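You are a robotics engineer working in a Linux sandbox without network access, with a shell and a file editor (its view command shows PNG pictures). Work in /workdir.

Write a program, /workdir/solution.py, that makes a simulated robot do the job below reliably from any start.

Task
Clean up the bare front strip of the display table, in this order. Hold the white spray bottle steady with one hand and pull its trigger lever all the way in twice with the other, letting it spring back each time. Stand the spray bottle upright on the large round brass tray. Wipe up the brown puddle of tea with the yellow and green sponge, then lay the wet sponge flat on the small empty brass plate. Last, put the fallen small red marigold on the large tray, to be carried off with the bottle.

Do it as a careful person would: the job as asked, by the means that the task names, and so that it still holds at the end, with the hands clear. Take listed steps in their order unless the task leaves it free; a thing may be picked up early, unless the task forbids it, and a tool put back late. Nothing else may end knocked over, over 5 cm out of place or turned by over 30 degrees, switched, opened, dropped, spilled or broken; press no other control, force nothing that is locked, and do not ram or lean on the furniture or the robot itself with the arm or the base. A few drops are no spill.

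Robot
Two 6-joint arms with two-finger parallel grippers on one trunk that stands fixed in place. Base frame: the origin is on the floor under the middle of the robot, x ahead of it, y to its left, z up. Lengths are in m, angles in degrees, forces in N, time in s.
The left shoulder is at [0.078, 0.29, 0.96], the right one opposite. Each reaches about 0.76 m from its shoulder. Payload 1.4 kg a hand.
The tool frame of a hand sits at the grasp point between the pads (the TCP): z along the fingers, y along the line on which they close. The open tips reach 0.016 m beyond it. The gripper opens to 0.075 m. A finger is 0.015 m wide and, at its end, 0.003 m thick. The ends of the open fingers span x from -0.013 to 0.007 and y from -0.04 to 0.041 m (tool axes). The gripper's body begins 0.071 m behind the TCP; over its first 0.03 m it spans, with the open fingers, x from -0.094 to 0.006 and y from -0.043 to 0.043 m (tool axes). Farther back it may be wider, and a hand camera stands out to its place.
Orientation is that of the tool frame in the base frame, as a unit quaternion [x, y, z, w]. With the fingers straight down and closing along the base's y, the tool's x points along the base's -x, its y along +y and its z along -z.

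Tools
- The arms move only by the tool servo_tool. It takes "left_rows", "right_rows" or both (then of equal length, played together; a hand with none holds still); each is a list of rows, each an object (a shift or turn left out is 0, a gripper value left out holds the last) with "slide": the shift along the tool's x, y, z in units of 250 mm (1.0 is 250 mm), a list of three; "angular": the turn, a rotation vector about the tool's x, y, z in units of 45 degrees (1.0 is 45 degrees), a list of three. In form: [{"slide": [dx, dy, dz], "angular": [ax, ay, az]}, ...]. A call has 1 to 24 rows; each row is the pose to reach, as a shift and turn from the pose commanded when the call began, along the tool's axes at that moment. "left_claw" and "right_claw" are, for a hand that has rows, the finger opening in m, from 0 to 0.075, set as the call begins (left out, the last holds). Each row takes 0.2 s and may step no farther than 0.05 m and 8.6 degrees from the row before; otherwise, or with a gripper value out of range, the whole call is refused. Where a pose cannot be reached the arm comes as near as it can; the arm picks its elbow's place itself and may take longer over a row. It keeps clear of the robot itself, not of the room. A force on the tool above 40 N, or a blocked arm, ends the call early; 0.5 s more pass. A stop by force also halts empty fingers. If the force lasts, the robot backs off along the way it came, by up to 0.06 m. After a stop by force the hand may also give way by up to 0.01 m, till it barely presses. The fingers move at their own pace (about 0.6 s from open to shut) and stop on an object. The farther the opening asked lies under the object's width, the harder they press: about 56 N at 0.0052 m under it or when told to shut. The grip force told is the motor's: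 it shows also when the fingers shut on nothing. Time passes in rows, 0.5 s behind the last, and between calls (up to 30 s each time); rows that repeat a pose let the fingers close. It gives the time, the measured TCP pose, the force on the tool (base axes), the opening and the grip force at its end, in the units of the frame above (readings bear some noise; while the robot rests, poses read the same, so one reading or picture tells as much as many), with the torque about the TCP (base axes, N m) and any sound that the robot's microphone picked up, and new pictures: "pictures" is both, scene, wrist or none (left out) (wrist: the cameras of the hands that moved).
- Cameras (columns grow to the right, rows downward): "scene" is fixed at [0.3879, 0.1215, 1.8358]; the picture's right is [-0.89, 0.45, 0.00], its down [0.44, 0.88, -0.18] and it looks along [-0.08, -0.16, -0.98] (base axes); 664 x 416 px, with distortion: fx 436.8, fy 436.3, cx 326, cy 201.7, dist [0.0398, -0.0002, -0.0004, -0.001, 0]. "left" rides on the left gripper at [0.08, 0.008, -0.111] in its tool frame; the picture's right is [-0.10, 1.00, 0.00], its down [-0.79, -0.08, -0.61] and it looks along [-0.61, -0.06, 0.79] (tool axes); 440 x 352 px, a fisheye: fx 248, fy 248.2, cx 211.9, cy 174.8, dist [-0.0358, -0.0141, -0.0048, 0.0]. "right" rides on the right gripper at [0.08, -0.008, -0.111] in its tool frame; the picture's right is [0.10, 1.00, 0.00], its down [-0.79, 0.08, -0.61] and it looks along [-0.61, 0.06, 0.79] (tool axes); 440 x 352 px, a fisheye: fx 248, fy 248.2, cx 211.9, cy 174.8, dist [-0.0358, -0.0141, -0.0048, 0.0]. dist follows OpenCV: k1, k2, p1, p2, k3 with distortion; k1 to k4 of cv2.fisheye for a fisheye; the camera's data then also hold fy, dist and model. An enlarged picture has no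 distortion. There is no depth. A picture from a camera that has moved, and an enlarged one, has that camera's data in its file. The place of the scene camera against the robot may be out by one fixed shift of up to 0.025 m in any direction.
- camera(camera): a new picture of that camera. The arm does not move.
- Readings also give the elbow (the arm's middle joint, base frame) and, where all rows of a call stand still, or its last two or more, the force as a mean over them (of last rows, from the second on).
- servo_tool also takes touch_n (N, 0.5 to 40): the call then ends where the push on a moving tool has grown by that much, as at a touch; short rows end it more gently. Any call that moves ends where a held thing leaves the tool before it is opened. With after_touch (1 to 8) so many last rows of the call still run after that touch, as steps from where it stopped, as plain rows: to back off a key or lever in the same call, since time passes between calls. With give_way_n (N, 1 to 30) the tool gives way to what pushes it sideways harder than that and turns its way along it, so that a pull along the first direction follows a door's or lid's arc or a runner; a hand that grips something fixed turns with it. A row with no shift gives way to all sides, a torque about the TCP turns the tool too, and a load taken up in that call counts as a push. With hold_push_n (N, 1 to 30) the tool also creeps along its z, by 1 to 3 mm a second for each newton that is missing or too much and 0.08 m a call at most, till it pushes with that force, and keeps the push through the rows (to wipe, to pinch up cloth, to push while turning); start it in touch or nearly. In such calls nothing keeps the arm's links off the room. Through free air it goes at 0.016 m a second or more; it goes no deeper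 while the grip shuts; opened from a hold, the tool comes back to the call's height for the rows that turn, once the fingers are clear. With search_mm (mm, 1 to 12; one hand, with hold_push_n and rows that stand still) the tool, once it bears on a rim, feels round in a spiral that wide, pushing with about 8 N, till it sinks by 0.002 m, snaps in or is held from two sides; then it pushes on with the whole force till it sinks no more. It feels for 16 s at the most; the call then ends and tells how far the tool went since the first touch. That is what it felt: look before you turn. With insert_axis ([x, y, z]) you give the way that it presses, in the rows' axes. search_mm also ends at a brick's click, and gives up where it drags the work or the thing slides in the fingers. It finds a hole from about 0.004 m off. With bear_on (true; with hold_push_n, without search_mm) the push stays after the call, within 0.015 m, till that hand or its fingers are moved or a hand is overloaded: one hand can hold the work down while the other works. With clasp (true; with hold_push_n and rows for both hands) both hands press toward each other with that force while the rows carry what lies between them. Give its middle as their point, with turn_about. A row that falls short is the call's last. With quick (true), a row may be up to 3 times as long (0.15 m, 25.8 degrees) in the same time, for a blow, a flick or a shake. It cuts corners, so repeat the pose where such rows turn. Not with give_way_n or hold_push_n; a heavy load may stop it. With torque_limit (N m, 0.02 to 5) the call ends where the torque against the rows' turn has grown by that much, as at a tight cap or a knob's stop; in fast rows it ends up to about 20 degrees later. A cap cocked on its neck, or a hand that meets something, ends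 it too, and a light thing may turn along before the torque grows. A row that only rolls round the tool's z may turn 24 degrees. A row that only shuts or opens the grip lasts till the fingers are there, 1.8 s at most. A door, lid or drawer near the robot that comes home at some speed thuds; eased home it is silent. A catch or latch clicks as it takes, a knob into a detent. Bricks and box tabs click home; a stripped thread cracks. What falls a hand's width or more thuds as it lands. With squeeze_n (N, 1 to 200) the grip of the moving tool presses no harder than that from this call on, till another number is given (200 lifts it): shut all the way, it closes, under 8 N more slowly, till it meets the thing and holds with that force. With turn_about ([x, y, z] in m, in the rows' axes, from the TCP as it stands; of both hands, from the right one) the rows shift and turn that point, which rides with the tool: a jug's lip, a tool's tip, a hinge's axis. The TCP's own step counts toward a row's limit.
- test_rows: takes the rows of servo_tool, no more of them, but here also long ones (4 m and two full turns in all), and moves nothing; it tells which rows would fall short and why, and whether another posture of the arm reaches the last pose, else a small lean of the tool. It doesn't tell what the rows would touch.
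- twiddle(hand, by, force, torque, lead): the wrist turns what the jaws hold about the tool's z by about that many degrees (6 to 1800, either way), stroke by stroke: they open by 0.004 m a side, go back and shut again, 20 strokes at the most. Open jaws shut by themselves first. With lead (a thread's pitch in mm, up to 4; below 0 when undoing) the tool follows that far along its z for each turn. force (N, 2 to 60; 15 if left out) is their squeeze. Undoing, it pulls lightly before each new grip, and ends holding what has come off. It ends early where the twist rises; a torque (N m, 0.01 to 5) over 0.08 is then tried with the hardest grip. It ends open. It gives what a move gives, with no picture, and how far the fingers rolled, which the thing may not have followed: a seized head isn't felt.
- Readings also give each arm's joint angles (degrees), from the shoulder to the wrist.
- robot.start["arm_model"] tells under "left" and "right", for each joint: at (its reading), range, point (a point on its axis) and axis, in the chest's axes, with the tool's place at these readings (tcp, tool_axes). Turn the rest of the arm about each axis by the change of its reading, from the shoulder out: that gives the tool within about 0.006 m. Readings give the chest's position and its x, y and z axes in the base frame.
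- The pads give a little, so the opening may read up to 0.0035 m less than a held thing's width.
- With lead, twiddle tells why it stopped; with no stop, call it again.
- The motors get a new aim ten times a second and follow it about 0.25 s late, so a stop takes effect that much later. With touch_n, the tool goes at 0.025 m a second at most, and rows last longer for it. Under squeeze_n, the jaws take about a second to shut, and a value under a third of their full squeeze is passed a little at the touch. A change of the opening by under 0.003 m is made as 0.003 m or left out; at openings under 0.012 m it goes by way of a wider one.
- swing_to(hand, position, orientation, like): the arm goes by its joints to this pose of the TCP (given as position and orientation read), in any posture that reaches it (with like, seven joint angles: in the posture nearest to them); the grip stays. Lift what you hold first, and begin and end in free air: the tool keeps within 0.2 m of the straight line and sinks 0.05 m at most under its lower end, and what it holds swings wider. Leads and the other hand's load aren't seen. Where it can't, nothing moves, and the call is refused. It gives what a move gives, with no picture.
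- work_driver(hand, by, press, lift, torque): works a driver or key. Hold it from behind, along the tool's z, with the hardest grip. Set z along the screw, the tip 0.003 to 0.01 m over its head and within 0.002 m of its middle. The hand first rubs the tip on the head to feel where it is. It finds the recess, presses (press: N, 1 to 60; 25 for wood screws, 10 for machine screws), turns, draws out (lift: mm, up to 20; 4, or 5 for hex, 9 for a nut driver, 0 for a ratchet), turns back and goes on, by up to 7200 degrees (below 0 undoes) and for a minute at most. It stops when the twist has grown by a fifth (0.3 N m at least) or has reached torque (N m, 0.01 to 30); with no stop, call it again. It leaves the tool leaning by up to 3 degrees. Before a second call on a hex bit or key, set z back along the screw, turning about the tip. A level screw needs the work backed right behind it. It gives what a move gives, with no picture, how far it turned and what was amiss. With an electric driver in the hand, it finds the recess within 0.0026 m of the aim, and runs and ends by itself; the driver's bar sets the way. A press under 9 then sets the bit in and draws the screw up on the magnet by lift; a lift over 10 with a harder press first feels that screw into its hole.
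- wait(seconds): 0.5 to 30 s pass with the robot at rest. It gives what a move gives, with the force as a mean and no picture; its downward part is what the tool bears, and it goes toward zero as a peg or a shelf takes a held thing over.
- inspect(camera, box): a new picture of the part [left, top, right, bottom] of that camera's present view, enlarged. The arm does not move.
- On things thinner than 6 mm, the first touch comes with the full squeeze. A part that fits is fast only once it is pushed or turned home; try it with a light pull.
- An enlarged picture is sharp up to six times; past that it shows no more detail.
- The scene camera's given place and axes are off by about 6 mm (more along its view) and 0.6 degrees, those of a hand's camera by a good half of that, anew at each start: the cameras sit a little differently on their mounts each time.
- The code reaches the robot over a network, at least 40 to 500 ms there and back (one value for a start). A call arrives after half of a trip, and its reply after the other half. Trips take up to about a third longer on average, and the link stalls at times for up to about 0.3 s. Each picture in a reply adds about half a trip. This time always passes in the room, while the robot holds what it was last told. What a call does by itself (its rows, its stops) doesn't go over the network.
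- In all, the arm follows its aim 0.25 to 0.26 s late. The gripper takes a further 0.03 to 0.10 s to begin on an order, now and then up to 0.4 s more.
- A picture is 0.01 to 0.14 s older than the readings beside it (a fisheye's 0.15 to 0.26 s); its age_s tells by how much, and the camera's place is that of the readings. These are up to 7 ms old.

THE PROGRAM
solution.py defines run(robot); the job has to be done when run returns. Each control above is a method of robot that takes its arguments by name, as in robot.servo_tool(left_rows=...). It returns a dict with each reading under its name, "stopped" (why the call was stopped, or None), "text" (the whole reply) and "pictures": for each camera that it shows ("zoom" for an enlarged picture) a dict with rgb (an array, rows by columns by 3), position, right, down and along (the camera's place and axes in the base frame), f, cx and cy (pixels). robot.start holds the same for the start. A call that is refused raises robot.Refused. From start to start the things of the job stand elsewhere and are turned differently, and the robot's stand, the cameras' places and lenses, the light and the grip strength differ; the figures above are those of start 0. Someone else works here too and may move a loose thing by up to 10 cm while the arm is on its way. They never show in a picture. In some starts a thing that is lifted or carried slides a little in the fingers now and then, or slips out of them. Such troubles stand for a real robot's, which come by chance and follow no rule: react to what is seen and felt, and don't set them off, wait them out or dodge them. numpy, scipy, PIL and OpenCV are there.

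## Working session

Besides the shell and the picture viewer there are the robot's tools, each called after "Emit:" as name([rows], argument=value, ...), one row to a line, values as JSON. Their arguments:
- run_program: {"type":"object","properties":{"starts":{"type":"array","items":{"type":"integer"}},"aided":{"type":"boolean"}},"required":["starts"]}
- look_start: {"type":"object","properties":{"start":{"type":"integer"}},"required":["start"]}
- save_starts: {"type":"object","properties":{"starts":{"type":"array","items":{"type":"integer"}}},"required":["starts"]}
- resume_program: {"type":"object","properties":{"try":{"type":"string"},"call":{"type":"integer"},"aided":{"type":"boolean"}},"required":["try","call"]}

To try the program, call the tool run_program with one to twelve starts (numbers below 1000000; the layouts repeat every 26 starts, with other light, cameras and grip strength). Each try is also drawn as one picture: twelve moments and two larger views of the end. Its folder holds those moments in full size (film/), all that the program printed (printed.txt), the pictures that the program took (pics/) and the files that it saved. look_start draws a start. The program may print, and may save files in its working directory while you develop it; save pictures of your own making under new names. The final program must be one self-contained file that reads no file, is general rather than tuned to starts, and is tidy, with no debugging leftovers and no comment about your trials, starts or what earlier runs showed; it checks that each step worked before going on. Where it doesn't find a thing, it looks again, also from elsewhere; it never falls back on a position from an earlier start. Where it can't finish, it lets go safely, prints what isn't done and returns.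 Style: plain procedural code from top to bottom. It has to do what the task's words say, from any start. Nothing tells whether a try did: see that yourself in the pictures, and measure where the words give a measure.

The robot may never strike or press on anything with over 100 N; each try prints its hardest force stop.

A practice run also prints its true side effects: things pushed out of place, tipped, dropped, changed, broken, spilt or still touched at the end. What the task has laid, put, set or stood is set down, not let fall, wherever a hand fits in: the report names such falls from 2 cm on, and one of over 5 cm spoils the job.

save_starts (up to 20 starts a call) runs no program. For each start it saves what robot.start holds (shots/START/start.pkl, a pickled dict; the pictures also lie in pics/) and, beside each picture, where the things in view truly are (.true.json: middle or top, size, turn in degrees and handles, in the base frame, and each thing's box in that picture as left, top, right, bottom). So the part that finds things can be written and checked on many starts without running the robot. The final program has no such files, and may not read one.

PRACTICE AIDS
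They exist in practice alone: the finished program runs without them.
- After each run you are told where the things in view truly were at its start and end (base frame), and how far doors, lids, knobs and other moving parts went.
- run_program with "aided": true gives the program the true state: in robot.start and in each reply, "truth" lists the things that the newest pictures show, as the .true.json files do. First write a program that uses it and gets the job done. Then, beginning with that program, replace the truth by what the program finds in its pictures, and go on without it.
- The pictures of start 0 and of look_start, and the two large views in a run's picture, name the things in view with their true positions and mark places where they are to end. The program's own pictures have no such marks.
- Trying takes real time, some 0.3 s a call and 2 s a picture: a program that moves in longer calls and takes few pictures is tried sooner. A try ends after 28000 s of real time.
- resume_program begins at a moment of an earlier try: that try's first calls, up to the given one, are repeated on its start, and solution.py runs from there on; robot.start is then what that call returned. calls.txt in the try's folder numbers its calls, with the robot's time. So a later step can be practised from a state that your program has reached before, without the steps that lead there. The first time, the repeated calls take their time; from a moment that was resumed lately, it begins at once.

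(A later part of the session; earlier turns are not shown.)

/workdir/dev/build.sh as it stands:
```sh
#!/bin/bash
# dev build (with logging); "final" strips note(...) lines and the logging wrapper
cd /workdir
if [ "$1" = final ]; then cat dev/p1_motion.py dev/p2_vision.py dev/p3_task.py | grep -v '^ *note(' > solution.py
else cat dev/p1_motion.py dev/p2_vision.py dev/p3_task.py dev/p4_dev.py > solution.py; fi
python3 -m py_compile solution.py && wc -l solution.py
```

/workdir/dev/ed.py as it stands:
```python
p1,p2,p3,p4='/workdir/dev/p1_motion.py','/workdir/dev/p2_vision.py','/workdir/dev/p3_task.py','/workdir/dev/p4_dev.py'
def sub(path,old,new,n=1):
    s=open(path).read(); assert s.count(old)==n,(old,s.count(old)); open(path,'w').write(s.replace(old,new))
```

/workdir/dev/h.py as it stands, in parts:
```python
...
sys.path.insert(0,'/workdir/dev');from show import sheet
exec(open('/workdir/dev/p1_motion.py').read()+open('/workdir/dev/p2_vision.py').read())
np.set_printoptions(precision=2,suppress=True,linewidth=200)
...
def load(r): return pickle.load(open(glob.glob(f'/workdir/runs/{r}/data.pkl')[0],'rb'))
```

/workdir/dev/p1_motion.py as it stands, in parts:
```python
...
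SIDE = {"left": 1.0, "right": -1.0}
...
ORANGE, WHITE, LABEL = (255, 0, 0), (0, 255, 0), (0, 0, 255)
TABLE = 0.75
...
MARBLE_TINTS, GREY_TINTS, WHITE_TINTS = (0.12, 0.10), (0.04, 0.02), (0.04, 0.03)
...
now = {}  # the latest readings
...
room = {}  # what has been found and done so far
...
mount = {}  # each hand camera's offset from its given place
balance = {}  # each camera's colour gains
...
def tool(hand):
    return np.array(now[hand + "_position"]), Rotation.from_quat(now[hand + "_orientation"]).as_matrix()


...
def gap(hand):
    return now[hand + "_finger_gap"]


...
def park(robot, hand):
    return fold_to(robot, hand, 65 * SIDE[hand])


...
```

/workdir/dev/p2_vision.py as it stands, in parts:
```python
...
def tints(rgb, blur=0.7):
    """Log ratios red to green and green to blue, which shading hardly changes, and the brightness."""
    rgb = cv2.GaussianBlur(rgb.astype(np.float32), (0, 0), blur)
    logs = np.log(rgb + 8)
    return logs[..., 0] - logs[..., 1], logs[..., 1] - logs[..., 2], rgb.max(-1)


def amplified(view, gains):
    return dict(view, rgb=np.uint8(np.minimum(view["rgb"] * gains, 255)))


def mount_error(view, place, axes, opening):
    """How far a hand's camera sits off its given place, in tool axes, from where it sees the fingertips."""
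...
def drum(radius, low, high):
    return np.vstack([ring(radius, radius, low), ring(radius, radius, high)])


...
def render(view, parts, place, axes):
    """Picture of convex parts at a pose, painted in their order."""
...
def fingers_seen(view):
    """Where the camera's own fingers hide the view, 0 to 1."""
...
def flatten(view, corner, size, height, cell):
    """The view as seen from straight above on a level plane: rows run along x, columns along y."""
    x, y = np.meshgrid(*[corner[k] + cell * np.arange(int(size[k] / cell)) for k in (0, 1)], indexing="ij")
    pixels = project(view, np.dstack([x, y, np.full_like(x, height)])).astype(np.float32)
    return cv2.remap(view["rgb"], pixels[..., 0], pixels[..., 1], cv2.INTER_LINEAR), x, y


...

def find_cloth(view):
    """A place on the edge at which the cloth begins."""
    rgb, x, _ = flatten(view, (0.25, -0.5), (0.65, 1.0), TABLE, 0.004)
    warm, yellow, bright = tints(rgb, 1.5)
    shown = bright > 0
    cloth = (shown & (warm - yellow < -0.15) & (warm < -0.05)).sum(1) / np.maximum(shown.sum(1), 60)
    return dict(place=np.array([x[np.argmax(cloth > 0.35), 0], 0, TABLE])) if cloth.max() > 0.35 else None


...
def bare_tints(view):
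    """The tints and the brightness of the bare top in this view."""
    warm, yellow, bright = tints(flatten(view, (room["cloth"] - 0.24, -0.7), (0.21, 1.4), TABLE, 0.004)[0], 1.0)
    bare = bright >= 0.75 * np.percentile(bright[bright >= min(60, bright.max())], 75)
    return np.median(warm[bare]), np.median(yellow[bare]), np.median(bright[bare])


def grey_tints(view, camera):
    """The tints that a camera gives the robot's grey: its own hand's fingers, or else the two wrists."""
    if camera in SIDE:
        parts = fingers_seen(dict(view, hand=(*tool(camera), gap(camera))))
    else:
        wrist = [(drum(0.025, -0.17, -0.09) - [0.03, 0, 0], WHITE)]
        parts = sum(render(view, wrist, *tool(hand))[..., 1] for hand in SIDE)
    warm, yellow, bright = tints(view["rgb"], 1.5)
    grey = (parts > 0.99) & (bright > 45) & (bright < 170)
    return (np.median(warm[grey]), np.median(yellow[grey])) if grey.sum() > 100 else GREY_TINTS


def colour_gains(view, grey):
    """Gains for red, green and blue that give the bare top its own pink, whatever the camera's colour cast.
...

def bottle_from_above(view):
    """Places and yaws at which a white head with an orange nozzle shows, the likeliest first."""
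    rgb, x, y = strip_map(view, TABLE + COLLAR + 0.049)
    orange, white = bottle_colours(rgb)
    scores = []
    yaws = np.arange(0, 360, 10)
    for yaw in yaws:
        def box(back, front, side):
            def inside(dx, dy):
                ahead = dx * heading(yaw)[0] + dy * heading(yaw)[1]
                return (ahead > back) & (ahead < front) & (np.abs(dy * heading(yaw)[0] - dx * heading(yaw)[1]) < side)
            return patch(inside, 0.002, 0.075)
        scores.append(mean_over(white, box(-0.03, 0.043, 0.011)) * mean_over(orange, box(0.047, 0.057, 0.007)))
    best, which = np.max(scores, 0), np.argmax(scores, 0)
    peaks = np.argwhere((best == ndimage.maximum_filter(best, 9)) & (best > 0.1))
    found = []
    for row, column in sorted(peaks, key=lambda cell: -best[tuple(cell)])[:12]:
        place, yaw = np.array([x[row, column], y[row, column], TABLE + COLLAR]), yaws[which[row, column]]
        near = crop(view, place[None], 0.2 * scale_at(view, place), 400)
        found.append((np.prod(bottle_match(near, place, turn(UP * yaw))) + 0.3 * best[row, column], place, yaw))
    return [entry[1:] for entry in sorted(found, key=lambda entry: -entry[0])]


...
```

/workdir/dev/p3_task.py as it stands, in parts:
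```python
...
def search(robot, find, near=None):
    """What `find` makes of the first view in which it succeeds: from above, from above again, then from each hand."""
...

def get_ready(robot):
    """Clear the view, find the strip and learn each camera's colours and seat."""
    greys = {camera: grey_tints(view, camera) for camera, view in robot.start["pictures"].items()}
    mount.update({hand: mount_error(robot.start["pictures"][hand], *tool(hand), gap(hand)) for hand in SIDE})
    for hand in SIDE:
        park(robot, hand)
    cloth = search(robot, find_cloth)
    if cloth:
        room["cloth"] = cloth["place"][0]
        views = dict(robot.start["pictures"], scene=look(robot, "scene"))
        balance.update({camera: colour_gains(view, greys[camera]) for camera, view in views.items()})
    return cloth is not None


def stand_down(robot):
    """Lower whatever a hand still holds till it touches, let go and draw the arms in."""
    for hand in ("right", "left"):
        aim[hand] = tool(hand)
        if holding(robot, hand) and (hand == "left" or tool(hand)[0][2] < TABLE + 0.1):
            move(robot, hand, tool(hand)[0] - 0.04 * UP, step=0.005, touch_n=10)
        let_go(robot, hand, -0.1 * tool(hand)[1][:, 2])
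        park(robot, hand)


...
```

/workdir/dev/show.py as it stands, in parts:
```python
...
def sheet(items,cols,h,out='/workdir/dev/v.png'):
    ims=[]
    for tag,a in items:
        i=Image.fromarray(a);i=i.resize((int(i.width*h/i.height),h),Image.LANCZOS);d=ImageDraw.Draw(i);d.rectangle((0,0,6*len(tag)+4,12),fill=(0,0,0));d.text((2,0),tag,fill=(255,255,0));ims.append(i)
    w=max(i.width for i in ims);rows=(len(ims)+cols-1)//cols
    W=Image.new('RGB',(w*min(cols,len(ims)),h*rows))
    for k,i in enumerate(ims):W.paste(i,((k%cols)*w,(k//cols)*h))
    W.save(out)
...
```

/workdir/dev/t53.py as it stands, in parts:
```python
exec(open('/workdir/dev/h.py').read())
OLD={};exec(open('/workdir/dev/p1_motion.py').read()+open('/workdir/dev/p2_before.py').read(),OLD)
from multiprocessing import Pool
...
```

Emit:
save_starts(starts=[400,401,402,403,404,405,406,407,408,409,410,411,412,413,414,415,416,417,418,419])

```text
shots/400: start.pkl, pics/000_scene.true.json, pics/000_right.true.json, pics/000_left.true.json
shots/401: start.pkl, pics/000_scene.true.json, pics/000_right.true.json, pics/000_left.true.json
shots/402: start.pkl, pics/000_scene.true.json, pics/000_right.true.json, pics/000_left.true.json
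shots/403: start.pkl, pics/000_scene.true.json, pics/000_right.true.json, pics/000_left.true.json
shots/404: start.pkl, pics/000_scene.true.json, pics/000_right.true.json, pics/000_left.true.json
shots/405: start.pkl, pics/000_scene.true.json, pics/000_right.true.json, pics/000_left.true.json
shots/406: start.pkl, pics/000_scene.true.json, pics/000_right.true.json, pics/000_left.true.json
shots/407: start.pkl, pics/000_scene.true.json, pics/000_right.true.json, pics/000_left.true.json
shots/408: start.pkl, pics/000_scene.true.json, pics/000_right.true.json, pics/000_left.true.json
shots/409: start.pkl, pics/000_scene.true.json, pics/000_right.true.json, pics/000_left.true.json
shots/410: start.pkl, pics/000_scene.true.json, pics/000_right.true.json, pics/000_left.true.json
shots/411: start.pkl, pics/000_scene.true.json, pics/000_right.true.json, pics/000_left.true.json
shots/412: start.pkl, pics/000_scene.true.json, pics/000_right.true.json, pics/000_left.true.json
shots/413: start.pkl, pics/000_scene.true.json, pics/000_right.true.json, pics/000_left.true.json
shots/414: start.pkl, pics/000_scene.true.json, pics/000_right.true.json, pics/000_left.true.json
shots/415: start.pkl, pics/000_scene.true.json, pics/000_right.true.json, pics/000_left.true.json
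shots/416: start.pkl, pics/000_scene.true.json, pics/000_right.true.json, pics/000_left.true.json
shots/417: start.pkl, pics/000_scene.true.json, pics/000_right.true.json, pics/000_left.true.json
shots/418: start.pkl, pics/000_scene.true.json, pics/000_right.true.json, pics/000_left.true.json
shots/419: start.pkl, pics/000_scene.true.json, pics/000_right.true.json, pics/000_left.true.json
```

Emit:
save_starts(starts=[420,421,422,423,424,425,426,427,428,429,430,431,432,433,434,435,436,437,438,439])

```text
shots/420: start.pkl, pics/000_scene.true.json, pics/000_right.true.json, pics/000_left.true.json
shots/421: start.pkl, pics/000_scene.true.json, pics/000_right.true.json, pics/000_left.true.json
shots/422: start.pkl, pics/000_scene.true.json, pics/000_right.true.json, pics/000_left.true.json
shots/423: start.pkl, pics/000_scene.true.json, pics/000_right.true.json, pics/000_left.true.json
shots/424: start.pkl, pics/000_scene.true.json, pics/000_right.true.json, pics/000_left.true.json
shots/425: start.pkl, pics/000_scene.true.json, pics/000_right.true.json, pics/000_left.true.json
shots/426: start.pkl, pics/000_scene.true.json, pics/000_right.true.json, pics/000_left.true.json
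shots/427: start.pkl, pics/000_scene.true.json, pics/000_right.true.json, pics/000_left.true.json
shots/428: start.pkl, pics/000_scene.true.json, pics/000_right.true.json, pics/000_left.true.json
shots/429: start.pkl, pics/000_scene.true.json, pics/000_right.true.json, pics/000_left.true.json
shots/430: start.pkl, pics/000_scene.true.json, pics/000_right.true.json, pics/000_left.true.json
shots/431: start.pkl, pics/000_scene.true.json, pics/000_right.true.json, pics/000_left.true.json
shots/432: start.pkl, pics/000_scene.true.json, pics/000_right.true.json, pics/000_left.true.json
shots/433: start.pkl, pics/000_scene.true.json, pics/000_right.true.json, pics/000_left.true.json
shots/434: start.pkl, pics/000_scene.true.json, pics/000_right.true.json, pics/000_left.true.json
shots/435: start.pkl, pics/000_scene.true.json, pics/000_right.true.json, pics/000_left.true.json
shots/436: start.pkl, pics/000_scene.true.json, pics/000_right.true.json, pics/000_left.true.json
shots/437: start.pkl, pics/000_scene.true.json, pics/000_right.true.json, pics/000_left.true.json
shots/438: start.pkl, pics/000_scene.true.json, pics/000_right.true.json, pics/000_left.true.json
shots/439: start.pkl, pics/000_scene.true.json, pics/000_right.true.json, pics/000_left.true.json
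```

Emit:
save_starts(starts=[440,441,442,443,444,445,446,447,448,449,450,451,452,453,454,455,456,457,458,459])

```text
shots/440: start.pkl, pics/000_scene.true.json, pics/000_right.true.json, pics/000_left.true.json
shots/441: start.pkl, pics/000_scene.true.json, pics/000_right.true.json, pics/000_left.true.json
shots/442: start.pkl, pics/000_scene.true.json, pics/000_right.true.json, pics/000_left.true.json
shots/443: start.pkl, pics/000_scene.true.json, pics/000_right.true.json, pics/000_left.true.json
shots/444: start.pkl, pics/000_scene.true.json, pics/000_right.true.json, pics/000_left.true.json
shots/445: start.pkl, pics/000_scene.true.json, pics/000_right.true.json, pics/000_left.true.json
shots/446: start.pkl, pics/000_scene.true.json, pics/000_right.true.json, pics/000_left.true.json
shots/447: start.pkl, pics/000_scene.true.json, pics/000_right.true.json, pics/000_left.true.json
shots/448: start.pkl, pics/000_scene.true.json, pics/000_right.true.json, pics/000_left.true.json
shots/449: start.pkl, pics/000_scene.true.json, pics/000_right.true.json, pics/000_left.true.json
shots/450: start.pkl, pics/000_scene.true.json, pics/000_right.true.json, pics/000_left.true.json
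shots/451: start.pkl, pics/000_scene.true.json, pics/000_right.true.json, pics/000_left.true.json
shots/452: start.pkl, pics/000_scene.true.json, pics/000_right.true.json, pics/000_left.true.json
shots/453: start.pkl, pics/000_scene.true.json, pics/000_right.true.json, pics/000_left.true.json
shots/454: start.pkl, pics/000_scene.true.json, pics/000_right.true.json, pics/000_left.true.json
shots/455: start.pkl, pics/000_scene.true.json, pics/000_right.true.json, pics/000_left.true.json
shots/456: start.pkl, pics/000_scene.true.json, pics/000_right.true.json, pics/000_left.true.json
shots/457: start.pkl, pics/000_scene.true.json, pics/000_right.true.json, pics/000_left.true.json
shots/458: start.pkl, pics/000_scene.true.json, pics/000_right.true.json, pics/000_left.true.json
shots/459: start.pkl, pics/000_scene.true.json, pics/000_right.true.json, pics/000_left.true.json
```

Emit:
save_starts(starts=[460,461,462,463,464,465,466,467,468,469,470,471,472,473,474,475,476,477,478,479])

```text
shots/460: start.pkl, pics/000_scene.true.json, pics/000_right.true.json, pics/000_left.true.json
shots/461: start.pkl, pics/000_scene.true.json, pics/000_right.true.json, pics/000_left.true.json
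shots/462: start.pkl, pics/000_scene.true.json, pics/000_right.true.json, pics/000_left.true.json
shots/463: start.pkl, pics/000_scene.true.json, pics/000_right.true.json, pics/000_left.true.json
shots/464: start.pkl, pics/000_scene.true.json, pics/000_right.true.json, pics/000_left.true.json
shots/465: start.pkl, pics/000_scene.true.json, pics/000_right.true.json, pics/000_left.true.json
shots/466: start.pkl, pics/000_scene.true.json, pics/000_right.true.json, pics/000_left.true.json
shots/467: start.pkl, pics/000_scene.true.json, pics/000_right.true.json, pics/000_left.true.json
shots/468: start.pkl, pics/000_scene.true.json, pics/000_right.true.json, pics/000_left.true.json
shots/469: start.pkl, pics/000_scene.true.json, pics/000_right.true.json, pics/000_left.true.json
shots/470: start.pkl, pics/000_scene.true.json, pics/000_right.true.json, pics/000_left.true.json
shots/471: start.pkl, pics/000_scene.true.json, pics/000_right.true.json, pics/000_left.true.json
shots/472: start.pkl, pics/000_scene.true.json, pics/000_right.true.json, pics/000_left.true.json
shots/473: start.pkl, pics/000_scene.true.json, pics/000_right.true.json, pics/000_left.true.json
shots/474: start.pkl, pics/000_scene.true.json, pics/000_right.true.json, pics/000_left.true.json
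shots/475: start.pkl, pics/000_scene.true.json, pics/000_right.true.json, pics/000_left.true.json
shots/476: start.pkl, pics/000_scene.true.json, pics/000_right.true.json, pics/000_left.true.json
shots/477: start.pkl, pics/000_scene.true.json, pics/000_right.true.json, pics/000_left.true.json
shots/478: start.pkl, pics/000_scene.true.json, pics/000_right.true.json, pics/000_left.true.json
shots/479: start.pkl, pics/000_scene.true.json, pics/000_right.true.json, pics/000_left.true.json
```

Emit:
save_starts(starts=[480,481,482,483,484,485,486,487,488,489,490,491,492,493,494,495,496,497,498,499])

```text
shots/480: start.pkl, pics/000_scene.true.json, pics/000_right.true.json, pics/000_left.true.json
shots/481: start.pkl, pics/000_scene.true.json, pics/000_right.true.json, pics/000_left.true.json
shots/482: start.pkl, pics/000_scene.true.json, pics/000_right.true.json, pics/000_left.true.json
shots/483: start.pkl, pics/000_scene.true.json, pics/000_right.true.json, pics/000_left.true.json
shots/484: start.pkl, pics/000_scene.true.json, pics/000_right.true.json, pics/000_left.true.json
shots/485: start.pkl, pics/000_scene.true.json, pics/000_right.true.json, pics/000_left.true.json
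shots/486: start.pkl, pics/000_scene.true.json, pics/000_right.true.json, pics/000_left.true.json
shots/487: start.pkl, pics/000_scene.true.json, pics/000_right.true.json, pics/000_left.true.json
shots/488: start.pkl, pics/000_scene.true.json, pics/000_right.true.json, pics/000_left.true.json
shots/489: start.pkl, pics/000_scene.true.json, pics/000_right.true.json, pics/000_left.true.json
shots/490: start.pkl, pics/000_scene.true.json, pics/000_right.true.json, pics/000_left.true.json
shots/491: start.pkl, pics/000_scene.true.json, pics/000_right.true.json, pics/000_left.true.json
shots/492: start.pkl, pics/000_scene.true.json, pics/000_right.true.json, pics/000_left.true.json
shots/493: start.pkl, pics/000_scene.true.json, pics/000_right.true.json, pics/000_left.true.json
shots/494: start.pkl, pics/000_scene.true.json, pics/000_right.true.json, pics/000_left.true.json
shots/495: start.pkl, pics/000_scene.true.json, pics/000_right.true.json, pics/000_left.true.json
shots/496: start.pkl, pics/000_scene.true.json, pics/000_right.true.json, pics/000_left.true.json
shots/497: start.pkl, pics/000_scene.true.json, pics/000_right.true.json, pics/000_left.true.json
shots/498: start.pkl, pics/000_scene.true.json, pics/000_right.true.json, pics/000_left.true.json
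shots/499: start.pkl, pics/000_scene.true.json, pics/000_right.true.json, pics/000_left.true.json
```

```bash
cd /workdir && cat dev/t39.py; cat > dev/t58.py <<'EOF'
exec(open('/workdir/dev/h.py').read())
R=[]
for p in sorted(glob.glob('/workdir/shots/*/start.pkl')):
    s=int(p.split('/')[-2]);S=pickle.load(open(p,'rb'));now.update(S)
    room['cloth']=find_cloth(S['pictures']['scene'])['place'][0]
    for k,c in enumerate(('scene','left','right')):
        v=S['pictures'][c];g=grey_tints(v,c);b=bare_tints(v)
        lum=v['rgb'].astype(np.float32).mean(-1)
        noise=np.median(np.abs(lum-cv2.GaussianBlur(lum,(0,0),1.0)))
        sharp=np.percentile(np.abs(cv2.GaussianBlur(lum,(0,0),0.7)-cv2.GaussianBlur(lum,(0,0),1.5)),99)/lum.mean()
        R.append((s,k,*g,g[0]+g[1],g[0]-g[1],b[2],(v['rgb'].min(-1)>245).mean(),noise,sharp))
R=np.array(R)
for k,c in enumerate(('scene','left','right')):
    A=R[R[:,1]==k];print(c)
    for j,n in ((4,'warm'),(5,'magenta'),(6,'bright'),(7,'white'),(8,'noise'),(9,'sharp')):
        o=A[np.argsort(A[:,j])];print('  ',n,'low',[(int(r[0]),round(float(r[j]),2)) for r in o[:3]],'high',[(int(r[0]),round(float(r[j]),2)) for r in o[::-1][:3]])
EOF
python3 dev/t58.py
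```

```text
# scene detectors and wrist colour statistics on saved starts
exec(open('/workdir/dev/h.py').read())
from multiprocessing import Pool
def job(s):
    S=pickle.load(open(f'/workdir/shots/{s}/start.pkl','rb'));v=S['pictures']['scene'];out=[]
    T={t['name']:t for t in json.load(open(f'/workdir/shots/{s}/pics/000_scene.true.json'))['things']}
    c=find_cloth(v)
    if c is None: return s,['nocloth'],None
    room['cloth']=c['place'][0];bt=[bare_tints(S['pictures'][k]) for k in ('scene','left','right')]
    v=dict(v,rgb=np.uint8(np.minimum(v['rgb']*colour_gains(v),255)))
    room['tray']=dict(place=np.array(T['large brass tray']['centre']))
    for name,find in (('sponge',find_sponge),('large brass tray',find_tray),('empty brass plate',find_plate),('red marigold',find_marigold)):
        if name not in T: continue
        f=find(v)
        if f and np.linalg.norm((f['place']-T[name]['centre'])[:2])>.045: out.append('WRONG-'+name.split()[-1])
        if not f: out.append('no-'+name.split()[-1])
    p=np.array(T['spray bottle']['centre']);tried=[]
    for g,_ in bottle_from_above(v):
        if len(tried)<3 and all(np.linalg.norm(g-o)>.08 for o in tried): tried.append(g)
    if not any(np.linalg.norm((g-p)[:2])<0.14 for g in tried): out.append('no-bottle')
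    now.update(S)
    for h in SIDE:
        if mount_error(S['pictures'][h],*tool(h),gap(h)) is None: out.append('mount-'+h)
    return s,out,bt
if __name__=='__main__':
    with Pool(2) as P: R=P.map(job,range(200,300))
    pickle.dump(R,open('/workdir/dev/t39.pkl','wb'))
    print('; '.join(f"{s} {' '.join(o)}" for s,o,_ in R if o))
    B=np.array([b for _,_,b in R if b]);print(np.percentile(B[:,0],[0,5,50,95,100],axis=0).T);print(np.percentile(B[:,1:].reshape(-1,3),[0,5,50,95,100],axis=0).T)
scene
   warm low [(14, -0.21), (284, -0.19), (240, -0.15)] high [(467, 0.46), (427, 0.24), (220, 0.19)]
   magenta low [(443, -0.04), (297, -0.04), (23, -0.04)] high [(467, 0.14), (489, 0.09), (485, 0.09)]
   bright low [(25, 145.47), (471, 163.25), (38, 167.81)] high [(202, 254.61), (479, 252.69), (418, 251.96)]
   white low [(13, 0.0), (2, 0.0), (211, 0.0)] high [(202, 0.32), (479, 0.1), (284, 0.09)]
   noise low [(225, 0.63), (18, 0.63), (205, 0.69)] high [(230, 2.1), (443, 1.95), (426, 1.9)]
   sharp low [(218, 0.12), (486, 0.12), (18, 0.12)] high [(27, 0.21), (222, 0.21), (426, 0.21)]
left
   warm low [(289, -0.08), (248, -0.07), (405, -0.07)] high [(1009, 0.29), (470, 0.25), (30, 0.23)]
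   magenta low [(277, -0.06), (415, -0.03), (251, -0.03)] high [(494, 0.09), (32, 0.08), (245, 0.07)]
   bright low [(411, 171.79), (207, 174.01), (483, 183.21)] high [(450, 254.57), (261, 254.52), (271, 254.45)]
   white low [(10, 0.0), (13, 0.0), (16, 0.0)] high [(450, 0.2), (12, 0.14), (254, 0.12)]
   noise low [(30, 0.65), (476, 0.66), (9, 0.67)] high [(246, 1.92), (256, 1.92), (436, 1.84)]
   sharp low [(245, 0.09), (289, 0.1), (453, 0.1)] high [(430, 0.21), (462, 0.21), (218, 0.21)]
right
   warm low [(489, -0.08), (430, -0.07), (444, -0.05)] high [(246, 0.25), (485, 0.18), (477, 0.18)]
   magenta low [(475, -0.03), (251, -0.03), (468, -0.03)] high [(441, 0.08), (489, 0.08), (495, 0.08)]
   bright low [(222, 138.84), (415, 175.52), (423, 177.3)] high [(290, 254.64), (255, 254.35), (466, 254.24)]
   white low [(13, 0.0), (207, 0.0), (203, 0.0)] high [(211, 0.13), (290, 0.1), (21, 0.09)]
   noise low [(25, 0.63), (290, 0.65), (201, 0.66)] high [(208, 1.9), (200, 1.85), (260, 1.85)]
   sharp low [(269, 0.09), (217, 0.09), (282, 0.09)] high [(440, 0.2), (237, 0.2), (474, 0.2)]
```

```bash
cd /workdir && sed -i "s/    v=dict(v,rgb=np.uint8(np.minimum(v\['rgb'\]\*colour_gains(v),255)))/    now.update(S);v=amplified(v,colour_gains(v,grey_tints(v,'scene')))/; s/range(200,300)/range(int(sys.argv[1]),int(sys.argv[2]))/" dev/t39.py && python3 dev/t39.py 400 500; cat > dev/t59.py <<'EOF'
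exec(open('/workdir/dev/h.py').read())
items=[]
for a in sys.argv[1:]:
    s,c=a.split(':');S=pickle.load(open(f'/workdir/shots/{s}/start.pkl','rb'));now.update(S)
    room['cloth']=find_cloth(S['pictures']['scene'])['place'][0]
    v=S['pictures'][c];g=colour_gains(v,grey_tints(v,c));print(a,np.array(bare_tints(v)),np.array(grey_tints(v,c)),g)
    items+=[(a,v['rgb']),('balanced',amplified(v,g)['rgb'])]
sheet(items,4,260)
EOF
python3 dev/t59.py 467:scene 427:scene 479:scene 418:scene 450:left 470:left
```

```text
406 mount-right; 410 mount-right; 413 mount-right; 415 WRONG-sponge; 417 mount-left; 421 mount-right; 423 no-sponge; 427 mount-left; 432 mount-right; 436 mount-right; 450 mount-right; 454 no-sponge; 462 mount-left; 467 no-sponge no-bottle; 468 no-tray; 476 no-tray mount-right; 484 no-sponge; 490 no-marigold; 499 mount-right
[[  0.04   0.08   0.13   0.17   0.37]
 [  0.03   0.05   0.1    0.16   0.23]
 [163.25 184.17 211.82 240.24 252.69]]
[[  0.     0.05   0.11   0.16   0.21]
 [ -0.01   0.05   0.1    0.15   0.18]
 [171.79 188.88 223.7  253.87 254.57]]
467:scene [  0.37   0.23 231.34] [0.3  0.16] [1. 1. 1.]
427:scene [  0.18   0.16 245.34] [0.12 0.11] [1.   1.09 1.19]
479:scene [  0.08   0.06 252.69] [ 0.03 -0.02] [1. 1. 1.]
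418:scene [  0.11   0.12 251.96] [0.07 0.04] [1.   1.03 1.05]
450:left [  0.     0.04 254.57] [0.03 0.03] [1.   1.   1.01]
470:left [  0.21   0.17 230.77] [0.15 0.1 ] [1.   1.1  1.18]
```

View /workdir/dev/v.png

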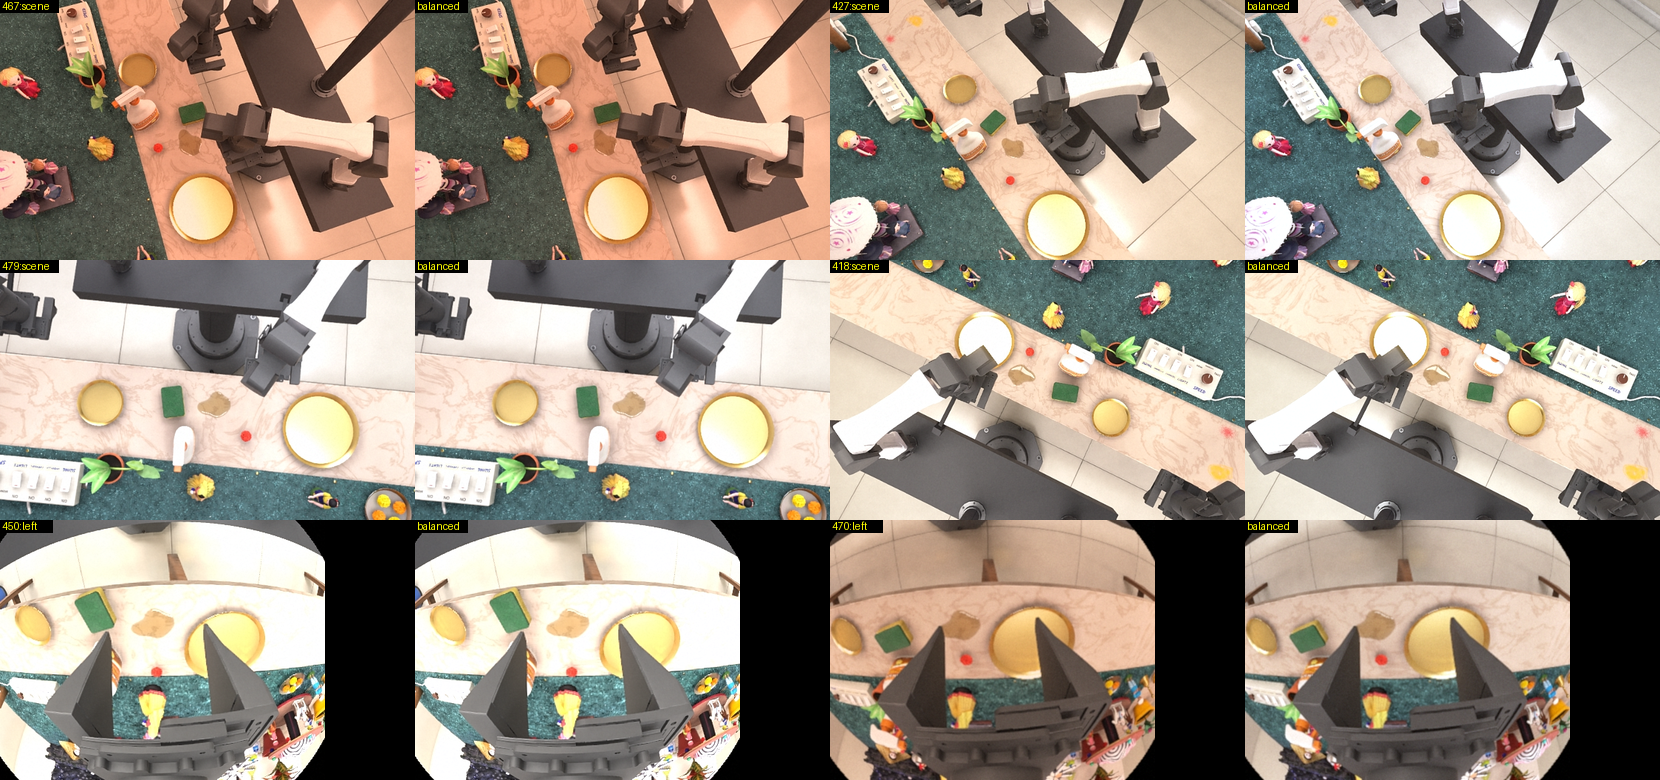

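```bash
cd /workdir && cat > /tmp/e.py <<'EOF'
exec(open('/workdir/dev/ed.py').read())
s=open('/workdir/dev/p2_vision.py').read()
a=s.index('def grey_tints');b=s.index('def bottle_from_above')
s=s[:a]+'''def colour_cast(view, camera):
    """The tints that a camera adds to the robot's grey: to its own hand's fingers, or else to the two wrists."""
    if camera in SIDE:
        parts = fingers_seen(dict(view, hand=(*tool(camera), gap(camera))))
    else:
        wrist = [(drum(0.025, -0.17, -0.09) - [0.03, 0, 0], WHITE)]
        parts = sum(render(view, wrist, *tool(hand))[..., 1] for hand in SIDE)
    warm, yellow, bright = tints(view["rgb"], 1.5)
    grey = (parts > 0.99) & (bright > 45) & (bright < 170)
    return np.median([warm[grey], yellow[grey]], 1) - GREY_TINTS if grey.sum() > 100 else np.zeros(2)


def colour_gains(view, cast):
    """Gains for red, green and blue that undo a camera's cast, which the bare top tells more exactly.

    An overexposed top looks paler than it is and would lose its white by a gain under 1."""
    *top, bright = bare_tints(view)
    if bright > 245:
        cast = np.maximum(cast, 0)
    elif np.abs(np.subtract(top, MARBLE_TINTS) - cast).max() < 0.1:
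        cast = np.subtract(top, MARBLE_TINTS)
    gains = np.exp([-cast[0], 0, cast[1]])
    return gains * min(1 / gains.min(), max(1, 245 / bright) / gains[0])


'''+s[b:]
open('/workdir/dev/p2_vision.py','w').write(s)
sub(p2, '''def find_cloth(view):
    """A place on the edge at which the cloth begins."""
    rgb, x, _ = flatten(view, (0.25, -0.5), (0.65, 1.0), TABLE, 0.004)
    warm, yellow, bright = tints(rgb, 1.5)
''', '''def find_cloth(view, cast):
    """A place on the edge at which the cloth begins, for a camera with this colour cast."""
    rgb, x, _ = flatten(view, (0.25, -0.5), (0.65, 1.0), TABLE, 0.004)
    warm, yellow, bright = tints(rgb * np.exp([-cast[0], 0, cast[1]]), 1.5)
''')
s=open('/workdir/dev/p3_task.py').read()
a=s.index('def get_ready');b=s.index('def stand_down')
s=s[:a]+'''def get_ready(robot):
    """Learn each camera's colours and seat, clear the view and find the strip."""
    views = robot.start["pictures"]
    casts = {camera: colour_cast(view, camera) for camera, view in views.items()}
    mount.update({hand: mount_error(views[hand], *tool(hand), gap(hand)) for hand in SIDE})
    for hand in SIDE:
        park(robot, hand)
    cloth = search(robot, lambda view: find_cloth(view, casts[view["camera"]]))
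    if cloth:
        room["cloth"] = cloth["place"][0]
        balance.update({camera: colour_gains(view, casts[camera]) for camera, view in views.items()})
    return cloth is not None


'''+s[b:]
open('/workdir/dev/p3_task.py','w').write(s)
EOF
python3 /tmp/e.py; cat > dev/t57.py <<'EOF'
exec(open('/workdir/dev/h.py').read())
OLD={};exec(open('/workdir/dev/p1_motion.py').read()+open('/workdir/dev/p2_before.py').read(),OLD)
n=0;E=[];C=[]
for p in sorted(glob.glob('/workdir/shots/*/start.pkl')):
    s=int(p.split('/')[-2]);S=pickle.load(open(p,'rb'));now.update(S);v=S['pictures']['scene']
    OLD['room']['cloth']=OLD['find_cloth'](v)['place'][0];room['cloth']=find_cloth(v,colour_cast(v,'scene'))['place'][0]
    C.append(room['cloth']-OLD['room']['cloth'])
    if abs(C[-1])>0.005: print(s,'cloth',room['cloth'],OLD['room']['cloth'])
    for c,v in S['pictures'].items():
        g=colour_cast(v,c);a,b=colour_gains(v,g),OLD['colour_gains'](v);t=bare_tints(v)
        n+=not g.any()
        if t[2]<245: E.append(np.abs(np.subtract(t[:2],MARBLE_TINTS)-g).max())
        if np.abs(a-b).max()>0.06: print(s,c,np.array(g),b,a)
print('no grey',n,np.percentile(E,[50,99,100]),np.unique(np.round(C,3),return_counts=True))
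EOF
python3 dev/t57.py; sed -i "s/    c=find_cloth(v)/    now.update(S);c=find_cloth(v,colour_cast(v,'scene'))/; s/grey_tints/colour_cast/" dev/t39.py; sed -i "s/find_cloth(S\['pictures'\]\['scene'\])/find_cloth(S['pictures']['scene'],colour_cast(S['pictures']['scene'],'scene'))/; s/grey_tints/colour_cast/g" dev/t59.py dev/t58.py;  python3 dev/t39.py 400 500; python3 - <<'EOF'
exec(open('/workdir/dev/h.py').read())
sheet([(str(s),pickle.load(open(f'/workdir/shots/{s}/start.pkl','rb'))['pictures']['scene']['rgb']) for s in (415,423,454,484,468,476,490)],4,230)
EOF
```

```text
1009 left [0.13 0.11] [1.   1.   1.06] [1.   1.14 1.26]
269 right [0.04 0.03] [1.   1.   1.01] [1.   1.04 1.07]
427 scene [0.08 0.09] [1.   1.06 1.12] [1.   1.09 1.19]
433 right [0.06 0.04] [1.   1.   1.04] [1.   1.06 1.11]
446 left [0.03 0.05] [1.   1.   1.03] [1.   1.04 1.09]
467 cloth 0.65 0.8140000000000001
467 scene [0.26 0.14] [1. 1. 1.] [1.  1.3 1.5]
468 left [0.06 0.07] [1.   1.   1.08] [1.   1.06 1.15]
485 right [0.09 0.03] [1.   1.04 1.06] [1.   1.09 1.13]
no grey 0 [0.01 0.05 0.06] (array([-0.16, -0.  ,  0.  ,  0.  ]), array([  1,  26, 194,  20]))
406 mount-right; 410 mount-right; 413 mount-right; 415 WRONG-sponge; 417 mount-left; 421 mount-right; 423 no-sponge; 427 mount-left; 432 mount-right; 436 mount-right; 450 mount-right; 454 no-sponge; 462 mount-left; 468 no-tray; 476 no-tray mount-right; 484 no-sponge; 490 no-marigold; 499 mount-right
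[[  0.04   0.08   0.13   0.17   0.38]
 [  0.03   0.05   0.1    0.16   0.24]
 [163.39 184.17 211.82 240.21 252.69]]
[[  0.     0.05   0.11   0.16   0.21]
 [ -0.01   0.05   0.1    0.15   0.18]
 [171.79 188.88 223.7  253.87 254.57]]
```

View /workdir/dev/v.png

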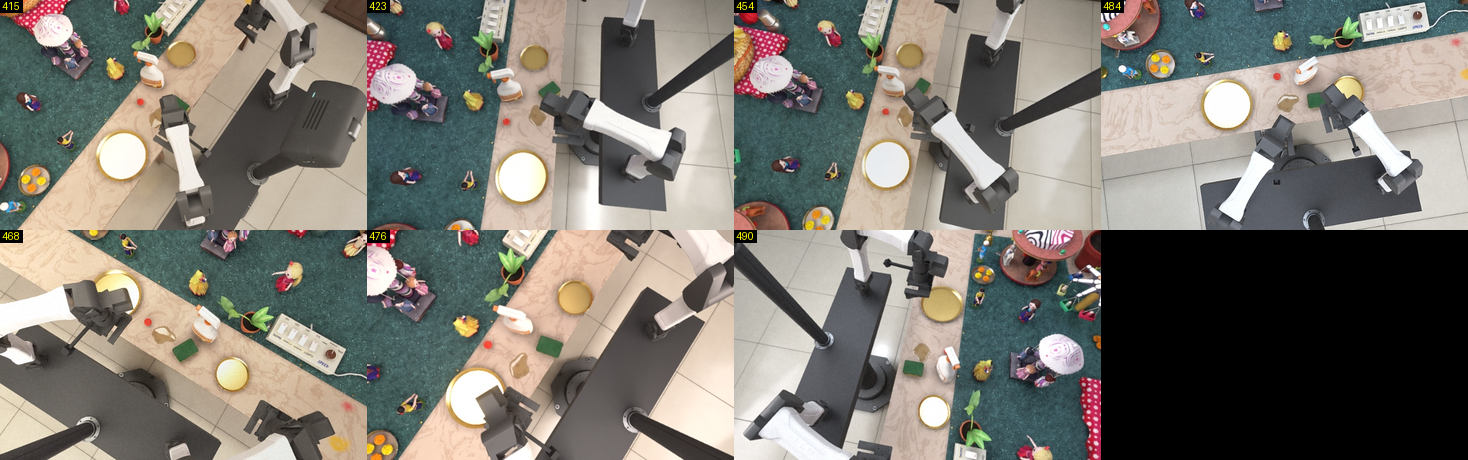

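```bash
cd /workdir && dev/build.sh
```

```text
1469 solution.py
```

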